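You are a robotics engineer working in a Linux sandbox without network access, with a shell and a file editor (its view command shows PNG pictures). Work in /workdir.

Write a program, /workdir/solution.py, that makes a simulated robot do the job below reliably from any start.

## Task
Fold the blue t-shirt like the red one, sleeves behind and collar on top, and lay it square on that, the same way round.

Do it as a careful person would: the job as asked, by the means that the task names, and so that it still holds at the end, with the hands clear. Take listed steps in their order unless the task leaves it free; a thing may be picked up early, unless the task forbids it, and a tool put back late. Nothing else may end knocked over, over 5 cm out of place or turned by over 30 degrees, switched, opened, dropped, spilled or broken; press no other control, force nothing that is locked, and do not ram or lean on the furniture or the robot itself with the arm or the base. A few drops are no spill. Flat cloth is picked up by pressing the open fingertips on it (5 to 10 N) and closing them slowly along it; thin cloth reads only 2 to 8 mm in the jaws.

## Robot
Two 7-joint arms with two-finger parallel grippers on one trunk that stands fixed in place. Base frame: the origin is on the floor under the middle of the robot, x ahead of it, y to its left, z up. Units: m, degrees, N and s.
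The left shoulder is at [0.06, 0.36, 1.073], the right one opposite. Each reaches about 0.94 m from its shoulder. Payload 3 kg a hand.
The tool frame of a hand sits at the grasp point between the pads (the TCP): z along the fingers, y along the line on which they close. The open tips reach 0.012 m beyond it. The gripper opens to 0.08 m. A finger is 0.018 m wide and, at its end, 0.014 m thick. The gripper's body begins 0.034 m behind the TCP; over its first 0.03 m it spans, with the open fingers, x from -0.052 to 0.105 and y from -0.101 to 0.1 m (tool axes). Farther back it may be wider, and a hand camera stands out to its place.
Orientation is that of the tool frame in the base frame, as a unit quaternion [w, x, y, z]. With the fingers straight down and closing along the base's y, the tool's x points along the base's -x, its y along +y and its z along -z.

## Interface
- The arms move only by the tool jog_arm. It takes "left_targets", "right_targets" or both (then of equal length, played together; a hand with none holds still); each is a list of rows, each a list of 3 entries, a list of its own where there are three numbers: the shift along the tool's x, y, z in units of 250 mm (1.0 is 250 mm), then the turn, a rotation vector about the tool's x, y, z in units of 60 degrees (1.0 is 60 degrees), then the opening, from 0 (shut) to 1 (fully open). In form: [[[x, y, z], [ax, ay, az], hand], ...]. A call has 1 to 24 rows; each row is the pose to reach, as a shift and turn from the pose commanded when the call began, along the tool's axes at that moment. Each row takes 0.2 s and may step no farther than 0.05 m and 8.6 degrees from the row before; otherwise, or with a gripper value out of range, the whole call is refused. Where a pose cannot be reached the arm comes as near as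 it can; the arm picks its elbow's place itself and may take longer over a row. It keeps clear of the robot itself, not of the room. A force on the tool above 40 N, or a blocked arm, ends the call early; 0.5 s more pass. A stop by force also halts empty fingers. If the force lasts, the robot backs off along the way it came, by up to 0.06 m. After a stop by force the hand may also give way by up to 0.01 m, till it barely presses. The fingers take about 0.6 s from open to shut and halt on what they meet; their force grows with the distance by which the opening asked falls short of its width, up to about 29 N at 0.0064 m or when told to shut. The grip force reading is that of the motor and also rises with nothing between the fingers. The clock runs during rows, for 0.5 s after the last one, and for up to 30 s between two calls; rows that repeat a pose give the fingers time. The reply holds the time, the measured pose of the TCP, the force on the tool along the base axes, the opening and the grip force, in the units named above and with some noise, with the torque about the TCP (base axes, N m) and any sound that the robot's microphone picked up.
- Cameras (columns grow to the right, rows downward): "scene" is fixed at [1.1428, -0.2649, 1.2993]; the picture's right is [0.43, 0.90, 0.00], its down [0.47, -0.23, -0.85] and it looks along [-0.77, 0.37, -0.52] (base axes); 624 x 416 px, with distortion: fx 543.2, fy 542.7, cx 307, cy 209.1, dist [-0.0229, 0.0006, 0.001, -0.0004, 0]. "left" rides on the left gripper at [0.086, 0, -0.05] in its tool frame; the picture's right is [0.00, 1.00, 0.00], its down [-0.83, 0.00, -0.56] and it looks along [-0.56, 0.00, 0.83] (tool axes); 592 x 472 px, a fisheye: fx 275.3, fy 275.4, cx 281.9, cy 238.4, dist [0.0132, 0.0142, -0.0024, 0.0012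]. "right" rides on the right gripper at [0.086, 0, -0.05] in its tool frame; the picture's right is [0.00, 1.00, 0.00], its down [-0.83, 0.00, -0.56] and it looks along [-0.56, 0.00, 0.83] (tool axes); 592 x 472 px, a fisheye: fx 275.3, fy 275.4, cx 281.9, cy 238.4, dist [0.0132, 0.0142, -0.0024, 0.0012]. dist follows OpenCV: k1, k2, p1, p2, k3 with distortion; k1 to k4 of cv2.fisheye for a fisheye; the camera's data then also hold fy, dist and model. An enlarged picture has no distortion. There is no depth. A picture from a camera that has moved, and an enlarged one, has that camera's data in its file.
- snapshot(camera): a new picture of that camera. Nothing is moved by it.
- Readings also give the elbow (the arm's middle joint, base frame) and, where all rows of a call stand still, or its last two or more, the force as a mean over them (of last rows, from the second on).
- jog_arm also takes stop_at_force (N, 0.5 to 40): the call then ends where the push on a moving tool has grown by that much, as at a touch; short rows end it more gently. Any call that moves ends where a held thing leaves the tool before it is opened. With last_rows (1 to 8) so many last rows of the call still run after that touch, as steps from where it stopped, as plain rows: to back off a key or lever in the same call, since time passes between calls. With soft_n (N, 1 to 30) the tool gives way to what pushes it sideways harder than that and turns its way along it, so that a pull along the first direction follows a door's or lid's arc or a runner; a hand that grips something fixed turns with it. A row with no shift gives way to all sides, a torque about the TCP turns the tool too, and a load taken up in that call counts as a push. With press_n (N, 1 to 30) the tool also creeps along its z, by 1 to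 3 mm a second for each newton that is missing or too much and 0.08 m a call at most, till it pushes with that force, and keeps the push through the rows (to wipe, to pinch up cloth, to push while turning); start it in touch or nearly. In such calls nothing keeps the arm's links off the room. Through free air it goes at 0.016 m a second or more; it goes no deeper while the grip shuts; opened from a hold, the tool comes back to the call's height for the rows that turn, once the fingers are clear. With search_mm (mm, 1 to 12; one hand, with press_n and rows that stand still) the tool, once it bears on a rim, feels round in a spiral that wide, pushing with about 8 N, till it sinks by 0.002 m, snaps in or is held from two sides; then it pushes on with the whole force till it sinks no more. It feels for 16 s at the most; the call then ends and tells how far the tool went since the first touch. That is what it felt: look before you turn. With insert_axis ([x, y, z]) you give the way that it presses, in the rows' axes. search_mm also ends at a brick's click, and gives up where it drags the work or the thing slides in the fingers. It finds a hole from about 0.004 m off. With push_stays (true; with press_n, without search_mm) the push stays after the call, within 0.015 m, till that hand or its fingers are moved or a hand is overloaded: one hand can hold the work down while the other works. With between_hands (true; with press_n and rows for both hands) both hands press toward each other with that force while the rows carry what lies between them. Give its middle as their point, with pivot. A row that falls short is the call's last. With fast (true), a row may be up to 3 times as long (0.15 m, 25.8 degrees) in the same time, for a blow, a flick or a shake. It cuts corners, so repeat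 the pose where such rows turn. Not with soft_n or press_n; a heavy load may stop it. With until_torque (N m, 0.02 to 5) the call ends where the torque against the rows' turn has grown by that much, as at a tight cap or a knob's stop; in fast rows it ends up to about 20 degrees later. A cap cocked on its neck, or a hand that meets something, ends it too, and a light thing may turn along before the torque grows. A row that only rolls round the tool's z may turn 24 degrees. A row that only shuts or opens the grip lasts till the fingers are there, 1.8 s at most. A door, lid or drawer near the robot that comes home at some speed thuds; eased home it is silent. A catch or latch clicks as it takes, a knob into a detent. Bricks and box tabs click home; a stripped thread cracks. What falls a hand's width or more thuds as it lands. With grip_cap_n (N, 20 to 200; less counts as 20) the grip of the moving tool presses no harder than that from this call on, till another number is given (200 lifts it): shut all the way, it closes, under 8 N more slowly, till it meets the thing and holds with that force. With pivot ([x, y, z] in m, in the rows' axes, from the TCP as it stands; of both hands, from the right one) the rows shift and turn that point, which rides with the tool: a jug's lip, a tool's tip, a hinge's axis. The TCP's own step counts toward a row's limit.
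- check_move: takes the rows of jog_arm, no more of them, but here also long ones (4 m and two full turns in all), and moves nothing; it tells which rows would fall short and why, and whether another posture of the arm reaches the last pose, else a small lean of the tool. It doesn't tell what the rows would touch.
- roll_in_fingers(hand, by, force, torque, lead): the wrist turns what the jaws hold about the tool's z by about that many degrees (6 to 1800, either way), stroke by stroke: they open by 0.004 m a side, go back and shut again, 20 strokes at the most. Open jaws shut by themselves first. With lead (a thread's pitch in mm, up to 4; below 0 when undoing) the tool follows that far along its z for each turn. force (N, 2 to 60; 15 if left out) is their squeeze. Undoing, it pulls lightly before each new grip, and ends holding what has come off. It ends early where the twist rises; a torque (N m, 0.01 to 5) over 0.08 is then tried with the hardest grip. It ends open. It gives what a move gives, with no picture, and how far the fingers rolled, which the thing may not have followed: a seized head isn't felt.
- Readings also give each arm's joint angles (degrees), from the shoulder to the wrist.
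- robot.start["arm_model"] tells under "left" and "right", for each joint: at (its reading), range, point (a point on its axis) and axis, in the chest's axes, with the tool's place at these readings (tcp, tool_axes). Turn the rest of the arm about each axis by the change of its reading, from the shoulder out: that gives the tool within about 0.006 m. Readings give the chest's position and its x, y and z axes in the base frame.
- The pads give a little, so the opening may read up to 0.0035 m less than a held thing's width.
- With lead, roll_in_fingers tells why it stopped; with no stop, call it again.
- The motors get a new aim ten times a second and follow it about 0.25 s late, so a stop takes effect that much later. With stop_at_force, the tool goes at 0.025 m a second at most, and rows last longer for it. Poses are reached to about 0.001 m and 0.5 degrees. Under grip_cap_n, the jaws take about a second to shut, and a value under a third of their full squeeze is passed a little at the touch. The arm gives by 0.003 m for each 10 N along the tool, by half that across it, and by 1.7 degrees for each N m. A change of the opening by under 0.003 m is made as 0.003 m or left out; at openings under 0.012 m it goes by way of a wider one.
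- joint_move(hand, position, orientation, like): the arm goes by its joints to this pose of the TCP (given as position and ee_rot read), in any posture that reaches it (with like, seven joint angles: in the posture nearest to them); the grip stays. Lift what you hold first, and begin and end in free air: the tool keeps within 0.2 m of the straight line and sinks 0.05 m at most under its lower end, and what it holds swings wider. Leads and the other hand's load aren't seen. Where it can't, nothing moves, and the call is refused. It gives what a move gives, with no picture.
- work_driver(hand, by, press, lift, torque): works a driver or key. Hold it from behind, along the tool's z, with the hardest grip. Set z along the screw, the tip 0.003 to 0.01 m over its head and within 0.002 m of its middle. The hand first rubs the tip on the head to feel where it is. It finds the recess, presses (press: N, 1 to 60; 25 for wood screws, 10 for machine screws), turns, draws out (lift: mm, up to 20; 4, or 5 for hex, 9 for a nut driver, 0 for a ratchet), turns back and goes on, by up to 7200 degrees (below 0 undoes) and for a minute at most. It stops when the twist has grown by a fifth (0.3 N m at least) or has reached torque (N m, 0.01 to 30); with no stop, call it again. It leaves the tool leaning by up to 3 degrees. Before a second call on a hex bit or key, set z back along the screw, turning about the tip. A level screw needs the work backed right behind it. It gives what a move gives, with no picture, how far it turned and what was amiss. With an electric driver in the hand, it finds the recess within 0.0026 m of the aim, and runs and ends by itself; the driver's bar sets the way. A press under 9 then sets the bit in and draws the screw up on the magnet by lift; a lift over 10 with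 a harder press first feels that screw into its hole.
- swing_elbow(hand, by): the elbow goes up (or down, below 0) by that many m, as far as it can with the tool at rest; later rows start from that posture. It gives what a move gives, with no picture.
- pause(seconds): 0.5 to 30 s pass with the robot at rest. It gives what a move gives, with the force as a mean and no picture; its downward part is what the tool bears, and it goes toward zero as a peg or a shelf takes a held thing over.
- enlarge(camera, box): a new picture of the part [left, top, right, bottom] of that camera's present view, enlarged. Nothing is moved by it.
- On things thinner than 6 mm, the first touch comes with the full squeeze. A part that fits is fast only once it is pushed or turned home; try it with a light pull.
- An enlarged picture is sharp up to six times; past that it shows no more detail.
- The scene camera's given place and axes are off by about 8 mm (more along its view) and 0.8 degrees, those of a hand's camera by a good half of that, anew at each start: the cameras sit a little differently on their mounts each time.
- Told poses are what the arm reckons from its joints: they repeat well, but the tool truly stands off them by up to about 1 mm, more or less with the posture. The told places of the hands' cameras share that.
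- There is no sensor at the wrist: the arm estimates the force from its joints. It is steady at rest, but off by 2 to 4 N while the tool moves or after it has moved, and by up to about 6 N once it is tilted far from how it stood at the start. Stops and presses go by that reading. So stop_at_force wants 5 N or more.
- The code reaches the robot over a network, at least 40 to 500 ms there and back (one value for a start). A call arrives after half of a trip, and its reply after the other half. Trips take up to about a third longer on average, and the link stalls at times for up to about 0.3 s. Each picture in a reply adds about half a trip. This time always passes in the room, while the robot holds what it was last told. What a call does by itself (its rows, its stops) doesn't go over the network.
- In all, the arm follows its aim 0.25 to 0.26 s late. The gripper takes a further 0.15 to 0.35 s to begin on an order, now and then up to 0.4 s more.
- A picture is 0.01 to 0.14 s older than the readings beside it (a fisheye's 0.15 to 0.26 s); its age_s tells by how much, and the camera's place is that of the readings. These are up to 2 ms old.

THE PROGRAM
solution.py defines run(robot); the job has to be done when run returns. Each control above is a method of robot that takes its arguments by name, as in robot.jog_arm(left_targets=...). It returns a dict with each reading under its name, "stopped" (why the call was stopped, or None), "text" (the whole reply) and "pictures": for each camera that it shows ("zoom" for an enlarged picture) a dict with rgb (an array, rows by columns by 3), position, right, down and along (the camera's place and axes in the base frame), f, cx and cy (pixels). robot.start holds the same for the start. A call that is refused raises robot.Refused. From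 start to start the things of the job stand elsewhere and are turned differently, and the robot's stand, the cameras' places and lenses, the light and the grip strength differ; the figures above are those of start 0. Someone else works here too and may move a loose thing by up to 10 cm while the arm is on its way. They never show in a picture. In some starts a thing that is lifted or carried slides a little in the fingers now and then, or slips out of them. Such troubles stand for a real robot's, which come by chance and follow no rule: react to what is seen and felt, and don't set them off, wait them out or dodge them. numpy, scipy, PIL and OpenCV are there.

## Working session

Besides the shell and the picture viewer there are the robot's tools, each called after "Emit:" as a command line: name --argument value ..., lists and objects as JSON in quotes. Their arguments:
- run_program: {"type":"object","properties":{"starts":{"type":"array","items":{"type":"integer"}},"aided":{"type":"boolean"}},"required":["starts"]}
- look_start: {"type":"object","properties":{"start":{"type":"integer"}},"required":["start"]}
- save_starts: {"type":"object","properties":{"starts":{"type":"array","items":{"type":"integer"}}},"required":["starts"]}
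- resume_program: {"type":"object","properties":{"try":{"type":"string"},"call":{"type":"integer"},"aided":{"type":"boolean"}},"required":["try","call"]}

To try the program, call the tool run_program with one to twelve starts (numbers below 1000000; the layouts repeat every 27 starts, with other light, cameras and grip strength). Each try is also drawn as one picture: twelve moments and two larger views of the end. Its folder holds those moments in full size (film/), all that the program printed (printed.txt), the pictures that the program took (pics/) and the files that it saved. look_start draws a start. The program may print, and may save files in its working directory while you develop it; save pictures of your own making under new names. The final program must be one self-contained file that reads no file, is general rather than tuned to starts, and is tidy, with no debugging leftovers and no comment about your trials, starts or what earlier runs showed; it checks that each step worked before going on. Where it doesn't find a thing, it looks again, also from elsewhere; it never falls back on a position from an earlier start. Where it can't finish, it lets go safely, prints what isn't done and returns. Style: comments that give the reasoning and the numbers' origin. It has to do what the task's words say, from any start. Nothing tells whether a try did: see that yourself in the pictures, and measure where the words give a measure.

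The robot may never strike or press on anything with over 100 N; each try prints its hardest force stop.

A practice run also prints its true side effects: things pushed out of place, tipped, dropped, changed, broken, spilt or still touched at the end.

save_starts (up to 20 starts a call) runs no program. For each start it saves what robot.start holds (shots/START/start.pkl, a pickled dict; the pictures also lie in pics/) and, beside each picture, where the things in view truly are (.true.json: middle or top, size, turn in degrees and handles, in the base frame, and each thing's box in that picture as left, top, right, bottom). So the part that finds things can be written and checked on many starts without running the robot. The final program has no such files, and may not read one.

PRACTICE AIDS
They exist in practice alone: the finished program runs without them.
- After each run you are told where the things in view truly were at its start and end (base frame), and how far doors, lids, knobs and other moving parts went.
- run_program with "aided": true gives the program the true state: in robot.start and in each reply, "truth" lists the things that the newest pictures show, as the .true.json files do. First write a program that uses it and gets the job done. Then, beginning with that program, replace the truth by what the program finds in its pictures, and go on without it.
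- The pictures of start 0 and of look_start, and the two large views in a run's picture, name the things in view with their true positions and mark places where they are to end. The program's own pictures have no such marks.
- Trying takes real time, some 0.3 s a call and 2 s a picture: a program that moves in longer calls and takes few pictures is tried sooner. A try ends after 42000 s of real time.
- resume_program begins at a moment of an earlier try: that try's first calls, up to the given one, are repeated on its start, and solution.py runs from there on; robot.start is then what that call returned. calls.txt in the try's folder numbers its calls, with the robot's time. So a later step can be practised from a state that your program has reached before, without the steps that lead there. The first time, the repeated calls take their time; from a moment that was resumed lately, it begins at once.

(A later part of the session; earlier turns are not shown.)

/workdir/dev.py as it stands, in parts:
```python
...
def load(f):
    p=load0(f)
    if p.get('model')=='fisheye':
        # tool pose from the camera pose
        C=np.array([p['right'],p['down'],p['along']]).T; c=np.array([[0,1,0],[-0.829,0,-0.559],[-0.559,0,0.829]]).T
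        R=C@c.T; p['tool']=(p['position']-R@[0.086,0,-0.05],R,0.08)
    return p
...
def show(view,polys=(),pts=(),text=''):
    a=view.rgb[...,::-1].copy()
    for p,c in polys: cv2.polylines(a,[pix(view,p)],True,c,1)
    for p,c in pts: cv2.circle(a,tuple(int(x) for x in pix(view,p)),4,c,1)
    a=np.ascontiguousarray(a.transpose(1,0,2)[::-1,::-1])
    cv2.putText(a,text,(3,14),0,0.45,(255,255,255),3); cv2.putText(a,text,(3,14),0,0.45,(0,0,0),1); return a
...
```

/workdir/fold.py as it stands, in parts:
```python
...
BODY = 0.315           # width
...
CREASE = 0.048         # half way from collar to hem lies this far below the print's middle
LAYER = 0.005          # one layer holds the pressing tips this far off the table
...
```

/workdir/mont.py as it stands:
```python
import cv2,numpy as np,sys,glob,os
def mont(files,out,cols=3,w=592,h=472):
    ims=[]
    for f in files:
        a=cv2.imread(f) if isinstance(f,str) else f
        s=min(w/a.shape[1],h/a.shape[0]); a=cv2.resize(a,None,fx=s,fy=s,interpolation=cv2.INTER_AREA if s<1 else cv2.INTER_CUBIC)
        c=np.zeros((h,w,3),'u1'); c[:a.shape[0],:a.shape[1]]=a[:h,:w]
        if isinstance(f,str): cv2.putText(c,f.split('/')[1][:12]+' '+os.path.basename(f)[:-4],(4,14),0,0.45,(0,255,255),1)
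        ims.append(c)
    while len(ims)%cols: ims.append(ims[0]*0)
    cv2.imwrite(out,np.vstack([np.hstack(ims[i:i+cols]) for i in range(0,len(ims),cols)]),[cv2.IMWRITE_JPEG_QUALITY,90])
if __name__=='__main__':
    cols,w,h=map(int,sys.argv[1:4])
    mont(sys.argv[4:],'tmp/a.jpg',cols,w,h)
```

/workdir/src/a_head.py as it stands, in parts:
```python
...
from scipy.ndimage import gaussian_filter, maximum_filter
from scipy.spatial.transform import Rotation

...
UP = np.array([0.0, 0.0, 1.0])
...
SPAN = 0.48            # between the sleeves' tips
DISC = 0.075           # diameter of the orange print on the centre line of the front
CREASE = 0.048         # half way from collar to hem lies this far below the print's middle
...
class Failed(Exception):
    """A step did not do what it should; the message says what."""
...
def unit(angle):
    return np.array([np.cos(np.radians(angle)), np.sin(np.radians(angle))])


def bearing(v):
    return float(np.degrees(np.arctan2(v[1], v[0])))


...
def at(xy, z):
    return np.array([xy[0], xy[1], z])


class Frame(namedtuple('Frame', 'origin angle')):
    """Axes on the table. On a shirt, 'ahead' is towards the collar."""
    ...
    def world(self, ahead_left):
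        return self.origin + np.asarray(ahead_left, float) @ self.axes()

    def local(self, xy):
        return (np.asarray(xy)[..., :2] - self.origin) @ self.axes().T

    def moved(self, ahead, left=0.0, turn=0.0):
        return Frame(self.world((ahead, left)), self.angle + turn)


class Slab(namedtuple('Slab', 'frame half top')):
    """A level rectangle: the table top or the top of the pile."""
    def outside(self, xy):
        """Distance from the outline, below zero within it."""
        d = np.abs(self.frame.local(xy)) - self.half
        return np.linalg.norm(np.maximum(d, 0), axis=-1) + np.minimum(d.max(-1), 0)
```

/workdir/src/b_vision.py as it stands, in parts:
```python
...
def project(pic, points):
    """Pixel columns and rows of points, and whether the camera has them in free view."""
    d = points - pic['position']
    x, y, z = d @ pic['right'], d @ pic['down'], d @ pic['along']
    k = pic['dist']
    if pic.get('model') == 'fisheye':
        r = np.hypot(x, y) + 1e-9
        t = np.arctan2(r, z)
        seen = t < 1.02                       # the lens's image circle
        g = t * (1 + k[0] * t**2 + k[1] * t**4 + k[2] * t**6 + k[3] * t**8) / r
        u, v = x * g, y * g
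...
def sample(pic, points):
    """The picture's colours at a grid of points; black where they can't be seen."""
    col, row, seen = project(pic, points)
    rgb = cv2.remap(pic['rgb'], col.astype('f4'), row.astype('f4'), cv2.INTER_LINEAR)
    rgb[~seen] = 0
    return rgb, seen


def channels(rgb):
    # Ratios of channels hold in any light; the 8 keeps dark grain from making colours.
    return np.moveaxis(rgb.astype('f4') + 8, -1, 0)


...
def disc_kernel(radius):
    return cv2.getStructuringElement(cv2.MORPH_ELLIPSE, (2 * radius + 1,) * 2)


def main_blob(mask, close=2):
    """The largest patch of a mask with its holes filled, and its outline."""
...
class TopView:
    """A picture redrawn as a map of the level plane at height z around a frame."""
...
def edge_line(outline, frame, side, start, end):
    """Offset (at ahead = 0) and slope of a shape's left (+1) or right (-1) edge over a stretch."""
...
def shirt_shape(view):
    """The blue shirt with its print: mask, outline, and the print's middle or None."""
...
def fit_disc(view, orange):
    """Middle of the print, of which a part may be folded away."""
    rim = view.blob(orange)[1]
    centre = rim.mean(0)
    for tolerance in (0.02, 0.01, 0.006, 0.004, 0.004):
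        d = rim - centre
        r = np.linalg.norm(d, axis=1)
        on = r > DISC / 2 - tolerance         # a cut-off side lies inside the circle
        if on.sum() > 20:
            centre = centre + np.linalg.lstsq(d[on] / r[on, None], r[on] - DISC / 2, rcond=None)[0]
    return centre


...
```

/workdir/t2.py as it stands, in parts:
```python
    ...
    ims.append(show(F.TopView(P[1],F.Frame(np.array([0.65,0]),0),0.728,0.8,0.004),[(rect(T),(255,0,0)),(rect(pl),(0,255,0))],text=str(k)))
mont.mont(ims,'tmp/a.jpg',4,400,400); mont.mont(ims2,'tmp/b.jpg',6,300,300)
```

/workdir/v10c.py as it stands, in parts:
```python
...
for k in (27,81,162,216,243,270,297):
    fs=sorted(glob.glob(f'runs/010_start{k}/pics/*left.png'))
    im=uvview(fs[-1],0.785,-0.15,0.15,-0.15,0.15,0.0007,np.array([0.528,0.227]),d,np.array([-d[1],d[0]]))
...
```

```bash
cd /workdir && cat >> src/b_vision.py <<'E'

def measure_spread(pic, guess, table):
    """Frame of the shirt lying front up, its origin half way from collar to hem."""
    view = TopView(pic, guess, table.top + LAYER, 0.34)
    _, outline, disc = shirt_shape(view)
    if disc is None:
        raise Failed('the print does not show')
    # The side seams run straight from the armpits, 0.04 below the print, to the table's edge.
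    frame = Frame(disc, guess.angle)
    sides = []
    for side in (1, -1):
        ends = [e for e in np.arange(-0.09, -0.2, -0.005)
                if table.outside(frame.world((e, side * BODY / 2))) < -0.004]
        sides.append(edge_line(outline, frame, side, min(ends, default=-0.09), -0.04))
    (left, a), (right, b) = sides
    width = left - right - CREASE * (a - b)
    if not BODY - 0.035 < width < BODY + 0.025 or abs(left + right) / 2 > 0.025:
        raise Failed('the shirt does not lie flat')
    return frame.moved(0, (left + right) / 4, np.degrees((a + b) / 2)).moved(-CREASE), width


def find_neck(view, blob, frame):
    """The two points of the collar, where it meets the shoulders: left, then right."""
    p = frame.local(view.xy[blob])
    lateral = np.arange(-0.1, 0.1, 0.002)
    rim = np.array([p[np.abs(p[:, 1] - y) < 0.001, 0].max(initial=0) for y in lateral])
    # They stand 0.1 apart, and about 12 mm higher than the neck's edge between them
    # and the shoulders beside them.
    def height(y):
        return np.interp(y, lateral, rim)
    scores = [(min(height(y + s * w) - (height(y + s * 0.02) + height(y + s * (w + 0.025))) / 2
                   for s in (1, -1)), y, w)
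              for y in np.arange(-0.04, 0.04, 0.002) for w in np.arange(0.04, 0.06, 0.002)]
    score, y, w = max(scores)
    if score < 0.003:
        return None
    return frame.world([(height(y + s * w), y + s * w) for s in (1, -1)])


def measure_halved(pic, guess, table):
    """Frame of the doubled shirt, its origin in the middle of the fold, and its length."""
    view = TopView(pic, guess, table.top + 2 * LAYER, 0.34)
    blob, outline, disc = shirt_shape(view)
    if disc is None:
        raise Failed('the print does not show')
    across = Frame(disc, guess.angle + 90)
    back, slope = edge_line(outline, across, 1, -0.13, 0.13)
    frame = Frame(across.world((0, back)), guess.angle + np.degrees(slope))
    (left, a), (right, b) = (edge_line(outline, frame, s, 0.015, 0.06) for s in (1, -1))
    neck = find_neck(view, blob, frame)
    return frame, left + 0.04 * a, right + 0.04 * b, back, neck

E
cat > t3.py <<'E'
from dev import *
T=F.Slab(F.Frame(np.array([0.235,0.245]),-45).moved(0.42,0.26),np.array([0.44,0.275]),0.728)
ims=[]
for k in (0,27,54,81,108,135,162,189,216,243,270,297):
    fs=sorted(glob.glob(f'runs/010_start{k}/pics/*left.png'))
    L=[l for l in open(f'runs/010_start{k}/log.txt') if 'left.png' in l]
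    g=F.Frame(np.array([0.235,0.245]),45).moved(0.1,-0.535)
    c=np.array(eval(L[0][L[0].index('[['):L[0].index(']]')+2]))
    p=load(fs[1]); v=F.TopView(p,g,0.733,0.3); bl,o,d=F.shirt_shape(v)
    try:
        f,w=F.measure_spread(p,g,T); s=f'{k} spread ang {f.angle:.1f} w {w:.3f} hem mid {f.local(c[:2].mean(0))[1]:.3f} hem dz {(c[0,2]-c[1,2])/0.315*57:.1f}'
        ims.append(show(v,[(o,(0,255,0)),(f.world([[0,0.1575],[0,-0.1575],[-0.1,-0.1575],[-0.1,0.1575]]),(0,0,255))],[(d,(0,0,0))],str(k)))
    except F.Failed as e: s=f'{k} {e}'
    if len(fs)>2:
        c=np.array(eval(L[1][L[1].index('[['):L[1].index(']]')+2])); n=np.array(eval(L[1][L[1].index(']]')+2:L[1].rindex(']')+1]))
        g=F.Frame(np.array([0.235,0.245]),45).moved(0.1,-0.51)
        p=load(fs[2]); v=F.TopView(p,g,0.738,0.3); bl,o,d=F.shirt_shape(v)
        f,l,r,back,neck=F.measure_halved(p,g,T)
        s+=f' | halved {f.angle:.1f} {l:.3f} {r:.3f} back {back:.3f} neck {None if neck is None else f.local(neck).round(3).tolist()} true {f.local(n).round(3)} hem {f.local(c[:2]).round(3).tolist()}'
        ims.append(show(v,[(o,(0,255,0)),(f.world([[0,0.1575],[0,-0.1575],[0.22,-0.1575],[0.22,0.1575]]),(0,0,255))],[(d,(0,0,0))]+([] if neck is None else [(x,(0,0,255)) for x in neck]),str(k)))
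    print(s)
mont.mont([a[100:470] for a in ims],'tmp/a.jpg',4,480,296)
E
python3 t3.py
```

```text
0 spread ang 46.4 w 0.315 hem mid 0.002 hem dz -1.4 | halved 45.3 0.176 -0.175 back 0.038 neck None true [0.203 0.011] hem [[0.208, 0.154], [0.198, -0.166]]
27 spread ang 45.0 w 0.327 hem mid 0.002 hem dz -1.3 | halved 46.3 0.167 -0.186 back 0.049 neck [[0.228, 0.058], [0.226, -0.054]] true [0.214 0.006] hem [[0.205, 0.157], [0.202, -0.158]]
54 spread ang 46.7 w 0.325 hem mid -0.000 hem dz -2.2 | halved 45.0 0.175 -0.192 back 0.026 neck None true [0.193 0.017] hem [[0.224, 0.164], [0.225, -0.155]]
81 spread ang 44.1 w 0.328 hem mid 0.008 hem dz 0.5 | halved 45.0 0.173 -0.179 back 0.044 neck [[0.223, 0.05], [0.224, -0.054]] true [0.214 0.003] hem [[0.211, 0.164], [0.205, -0.132]]
108 spread ang 45.0 w 0.317 hem mid 0.003 hem dz 0.4 | halved 45.4 0.165 -0.168 back 0.048 neck [[0.226, 0.052], [0.215, -0.044]] true [0.218 0.001] hem [[0.198, 0.145], [0.179, -0.155]]
135 spread ang 44.0 w 0.322 hem mid -0.005 hem dz 1.3
162 spread ang 48.2 w 0.316 hem mid -0.014 hem dz -3.6 | halved 45.0 0.151 -0.170 back 0.058 neck [[0.226, 0.056], [0.23, -0.048]] true [ 0.224 -0.002] hem [[0.19, 0.135], [0.186, -0.183]]
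189 spread ang 44.6 w 0.327 hem mid -0.001 hem dz -1.1
216 spread ang 48.5 w 0.310 hem mid -0.006 hem dz -3.6 | halved 44.4 0.175 -0.157 back 0.044 neck [[0.21, 0.064], [0.215, -0.024]] true [0.21  0.016] hem [[0.215, 0.144], [0.183, -0.163]]
243 spread ang 47.8 w 0.322 hem mid -0.006 hem dz -2.2 | halved 44.4 0.166 -0.178 back 0.038 neck None true [0.214 0.004] hem [[0.221, 0.141], [0.209, -0.177]]
270 spread ang 45.7 w 0.322 hem mid -0.004 hem dz -0.4 | halved 44.3 0.163 -0.161 back 0.061 neck [[0.23, 0.062], [0.234, -0.038]] true [0.231 0.007] hem [[0.197, 0.155], [0.18, -0.162]]
297 spread ang 45.0 w 0.322 hem mid -0.003 hem dz -0.4 | halved 46.5 0.170 -0.185 back 0.036 neck None true [ 0.203 -0.009] hem [[0.215, 0.146], [0.208, -0.166]]
```

View /workdir/tmp/a.jpg

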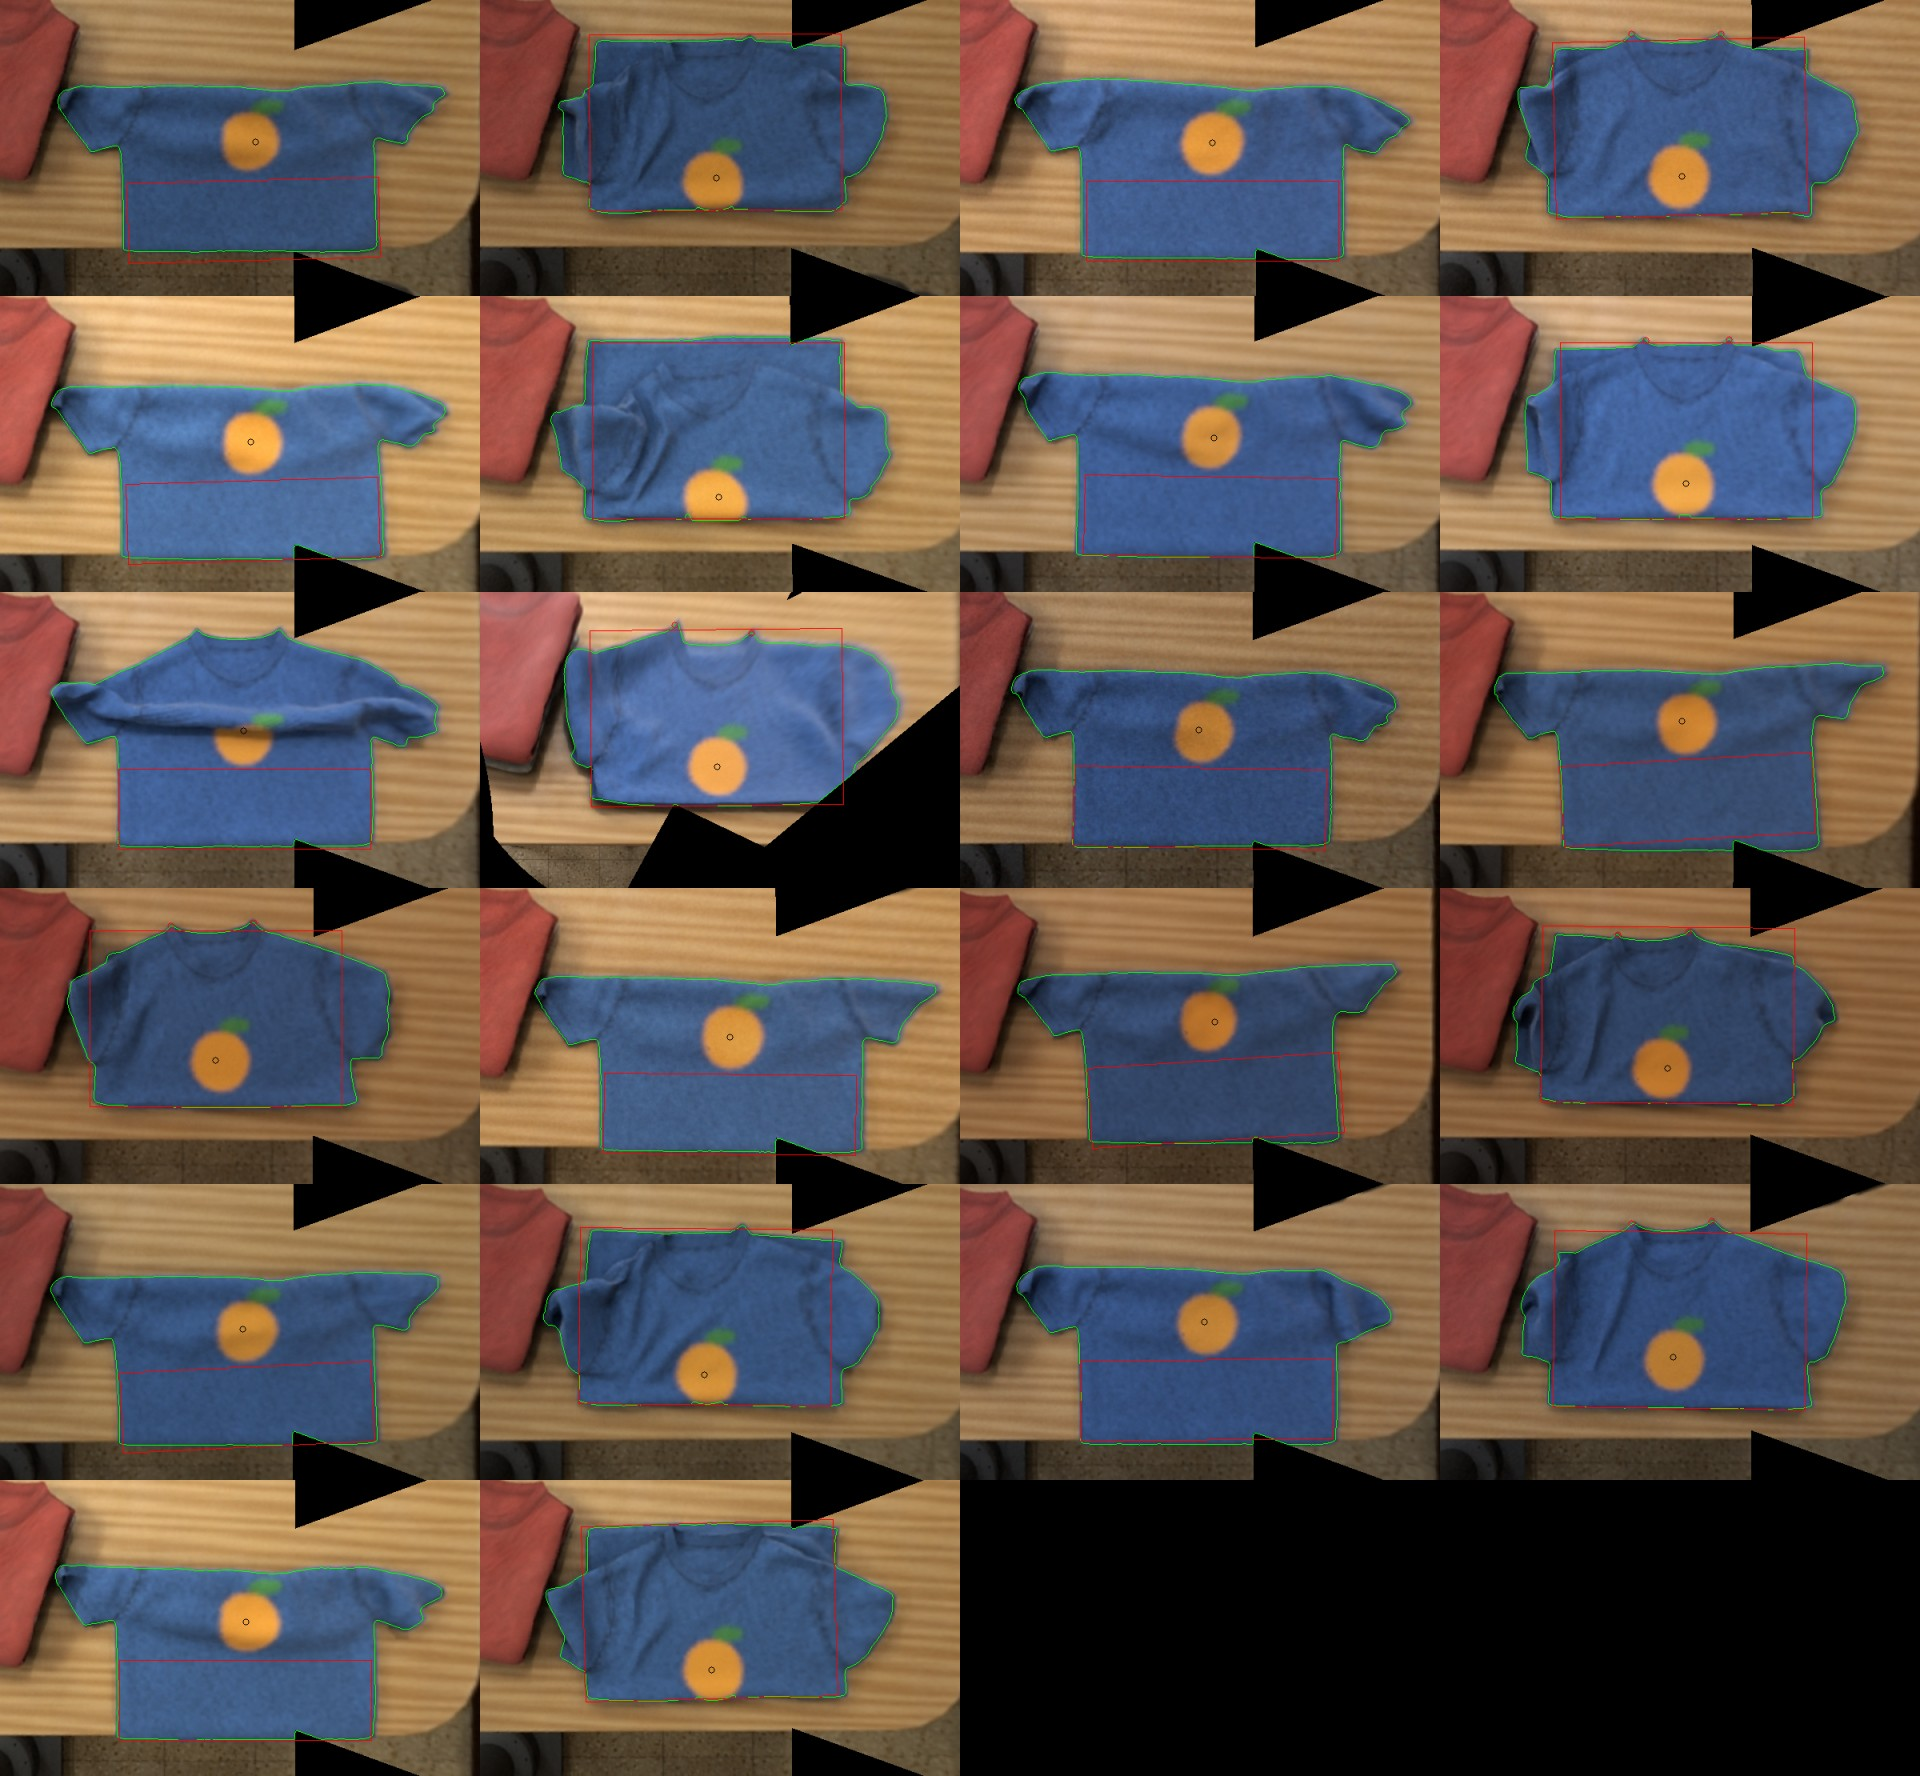

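```bash
cd /workdir && python3 - <<'E'
s=open('src/b_vision.py').read()
a=s.index('def find_neck')
s=s[:a]+'''def find_neck(view, blob, guess):
    """Lowest point of the collar's seam, a dark arc, within 0.04 of a guess; None if it doesn't show.

    The view's axes must be the shirt's.
    """
    shade = np.log(view.rgb.astype('f4').sum(-1) + 24)
    groove = cv2.morphologyEx(cv2.GaussianBlur(shade, (0, 0), 1.2), cv2.MORPH_BLACKHAT, disc_kernel(5))
    groove = np.minimum(groove, 0.08) * (cv2.erode(blob.astype('u1'), disc_kernel(3)) > 0)
    # The arc is about 110 mm wide and 60 mm deep; its lowest 40 mm are matched.
    arc = np.zeros((141, 141), 'f4')
    cv2.ellipse(arc, (70 + 72, 70), (72, 56), 0, 117, 243, 1.0, 2)
    arc = cv2.GaussianBlur(arc, (0, 0), 1.5) - cv2.GaussianBlur(arc, (0, 0), 7)
    match = cv2.filter2D(groove, -1, arc / np.abs(arc).sum())
    match *= np.linalg.norm(view.xy - guess, axis=-1) < 0.04
    i = np.unravel_index(match.argmax(), match.shape)
    return view.xy[i], match[i]


def measure_halved(pic, guess, table):
    """Frame of the doubled shirt, its origin in the middle of the fold, and its length."""
    view = TopView(pic, guess, table.top + 2 * LAYER, 0.34)
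    blob, outline, disc = shirt_shape(view)
    if disc is None:
        raise Failed('the print does not show')
    across = Frame(disc, guess.angle + 90)
    back, slope = edge_line(outline, across, 1, -0.13, 0.13)
    frame = Frame(across.world((0, back)), guess.angle + np.degrees(slope))
    neck = find_neck(view, blob, frame.world((back + 0.115, 0)))
    return frame, back, neck


def sight(pic, point):
    return (point - pic['position']) / np.linalg.norm(point - pic['position'])


def lowest_tips(pic, hook):
    """The tips along the lower edge of a shirt that hangs from a point.

    They are given on the upright plane through that point which faces the camera.
    """
    across = at(unit(bearing(hook - pic['position']) + 90), 0)
    step = 0.002
    lateral, drop = np.arange(-0.22, 0.22, step), np.arange(0.08, 0.64, step)
    points = hook + lateral[None, :, None] * across - drop[:, None, None] * UP
    rgb, seen = sample(pic, points)
    r, g, b = channels(rgb)
    blob, _ = main_blob(seen & (b > 1.12 * r) & (b > g) & (b < 200))   # seen against the light
    depth = np.where(blob, drop[:, None], 0).max(0)
    smooth = gaussian_filter(depth, 0.7)
    peaks, _ = find_peaks(smooth, height=0.3, prominence=0.008)
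    tips = []
    for i in peaks:
        near = np.flatnonzero((np.abs(lateral - lateral[i]) < 0.02) & (depth > depth[i] - 0.005))
        tips.append(hook + lateral[near].mean() * across - depth[near].max() * UP)
    return tips, rgb, blob

'''
s=s.replace('''        on = r > DISC / 2 - tolerance         # a cut-off side lies inside the circle
        if on.sum() > 20:
            centre = centre + np.linalg.lstsq(d[on] / r[on, None], r[on] - DISC / 2, rcond=None)[0]
    return centre''','''        on = r > np.percentile(r, 75) - tolerance      # a cut-off side lies inside the circle
        # The last row holds the radius loosely to the known one.
        terms = np.r_[np.c_[d[on] / r[on, None], np.ones(on.sum())], [[0, 0, 4]]]
        centre = centre + np.linalg.lstsq(terms, np.r_[r[on], 4 * DISC / 2], rcond=None)[0][:2]
    return centre''')
open('src/b_vision.py','w').write(s)
s=open('src/a_head.py').read()
s=s.replace("from scipy.spatial","from scipy.signal import find_peaks\nfrom scipy.spatial").replace("DISC = 0.075","DISC = 0.077")
open('src/a_head.py','w').write(s)
E
cat > t3.py <<'E'
from dev import *
T=F.Slab(F.Frame(np.array([0.235,0.245]),-45).moved(0.42,0.26),np.array([0.44,0.275]),0.728)
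ims=[];ims2=[]
for k in (0,27,54,81,108,135,162,189,216,243,270,297):
    fs=sorted(glob.glob(f'runs/010_start{k}/pics/*left.png'))
    L=[l for l in open(f'runs/010_start{k}/log.txt') if 'left.png' in l]
    s=str(k)
    if len(fs)>2:
        n=np.array(eval(L[1][L[1].index(']]')+2:L[1].rindex(']')+1]))
        g=F.Frame(np.array([0.235,0.245]),45).moved(0.1,-0.51)
        p=load(fs[2]); v=F.TopView(p,g,0.738,0.2); bl,o,d=F.shirt_shape(v)
        f,back,(neck,m)=F.measure_halved(p,g,T)
        s+=f' | halved {f.angle:.1f} back {back:.3f} neck {f.local(neck).round(3).tolist()} {m:.4f} true {f.local(n).round(3)}'
        t=np.radians(np.arange(117,244,6))
        ims.append(show(v,[],[(d,(0,0,0))]+[(x,(0,0,255)) for x in F.Frame(neck,45).world(np.c_[0.072+0.072*np.cos(t),0.056*np.sin(t)][::4])],str(k)))
    L=[l for l in open(f'runs/010_start{k}/log.txt') if 'right.png' in l]
    cs=[np.array(eval(l[l.index('[['):l.index(']]')+2])) for l in L]
    p=load(sorted(glob.glob(f'runs/010_start{k}/pics/*right.png'))[1]); hook=np.array([0.462,0.078,1.448])
    tips,rgb,blob=F.lowest_tips(p,hook)
    e=p['position']; S=cs[0][2]; Sp=e+(S-e)*(hook[1]-e[1])/(S[1]-e[1])
    s+=f' tips {[(t-hook).round(3)[[0,2]].tolist() for t in tips]} S2 proj {(Sp-hook).round(3)[[0,2]]} '+' '.join(str((1000*(c[2]-hook)[:2]).round().astype(int)) for c in cs)
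    a=np.clip(rgb[...,::-1]*1.5,0,255).astype('u1')[:,::-1].copy(); cv2.drawContours(a,cv2.findContours(blob[:,::-1].astype('u1'),0,1)[0],-1,(0,255,0),1); cv2.circle(a,(int((Sp[0]-hook[0]+0.22)/0.002),int((hook[2]-Sp[2]-0.08)/0.002)),2,(0,0,255),-1); ims2.append(a)
    print(s)
mont.mont(ims,'tmp/a.jpg',5,360,360); mont.mont(ims2,'tmp/b.jpg',6,308,392)
E
python3 t3.py
```

```text
0 | halved 45.4 back 0.036 neck [0.139, 0.007] 0.0263 true [0.203 0.007] tips [[0.086, -0.462], [-0.006, -0.502]] S2 proj [ 0.09  -0.456] [ 77 -69] [ 61 -51] [ 74 -42]
27 | halved 46.2 back 0.049 neck [0.154, -0.003] 0.0244 true [0.214 0.002] tips [[0.037, -0.462], [-0.003, -0.498]] S2 proj [ 0.051 -0.458] [ 43 -77] [ 26 -67] [ 30 -55]
54 | halved 45.0 back 0.024 neck [0.129, 0.01] 0.0197 true [0.193 0.013] tips [[0.082, -0.424], [-0.007, -0.506]] S2 proj [ 0.057 -0.457] [ 49 -68] [ 35 -55] [ 37 -42]
81 | halved 45.0 back 0.043 neck [0.148, -0.001] 0.0262 true [0.214 0.   ] tips [[0.036, -0.464], [0.004, -0.492]] S2 proj [ 0.052 -0.458] [ 44 -77] [ 26 -64] [ 36 -58]
108 | halved 45.4 back 0.048 neck [0.149, 0.001] 0.0212 true [0.218 0.001] tips [[0.005, -0.5]] S2 proj [ 0.038 -0.458] [ 32 -80] [ 12 -68] [ 20 -62]
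135 tips [[0.048, -0.488], [0.028, -0.488]] S2 proj [ 0.064 -0.458] [ 56 -61] [ 41 -50] [ 56 -43]
162 | halved 45.0 back 0.057 neck [0.16, 0.007] 0.0252 true [0.224 0.004] tips [[0.077, -0.462], [-0.01, -0.492]] S2 proj [ 0.092 -0.452] [ 77 -77] [ 57 -67] [ 68 -61]
189 tips [[0.065, -0.468], [-0.029, -0.504]] S2 proj [ 0.076 -0.457] [ 65 -71] [ 52 -49] [ 59 -40]
216 | halved 44.4 back 0.044 neck [0.145, 0.012] 0.0241 true [0.21  0.009] tips [[0.045, -0.484], [-0.034, -0.506]] S2 proj [ 0.049 -0.461] [ 46 -35] [ 42 -31] [ 31 -22]
243 | halved 44.4 back 0.039 neck [0.142, 0.012] 0.0231 true [0.214 0.006] tips [[0.059, -0.474], [0.004, -0.51]] S2 proj [ 0.063 -0.459] [ 56 -58] [ 43 -41] [ 49 -35]
270 | halved 44.3 back 0.060 neck [0.163, 0.005] 0.0238 true [0.231 0.001] tips [[0.043, -0.468], [-0.008, -0.504]] S2 proj [ 0.05  -0.455] [ 42 -80] [ 36 -75] [ 33 -61]
297 | halved 46.5 back 0.036 neck [0.139, 0.002] 0.0248 true [ 0.203 -0.007] tips [[0.044, -0.468], [-0.005, -0.496]] S2 proj [ 0.042 -0.456] [ 38 -53] [ 26 -50] [ 30 -39]
```

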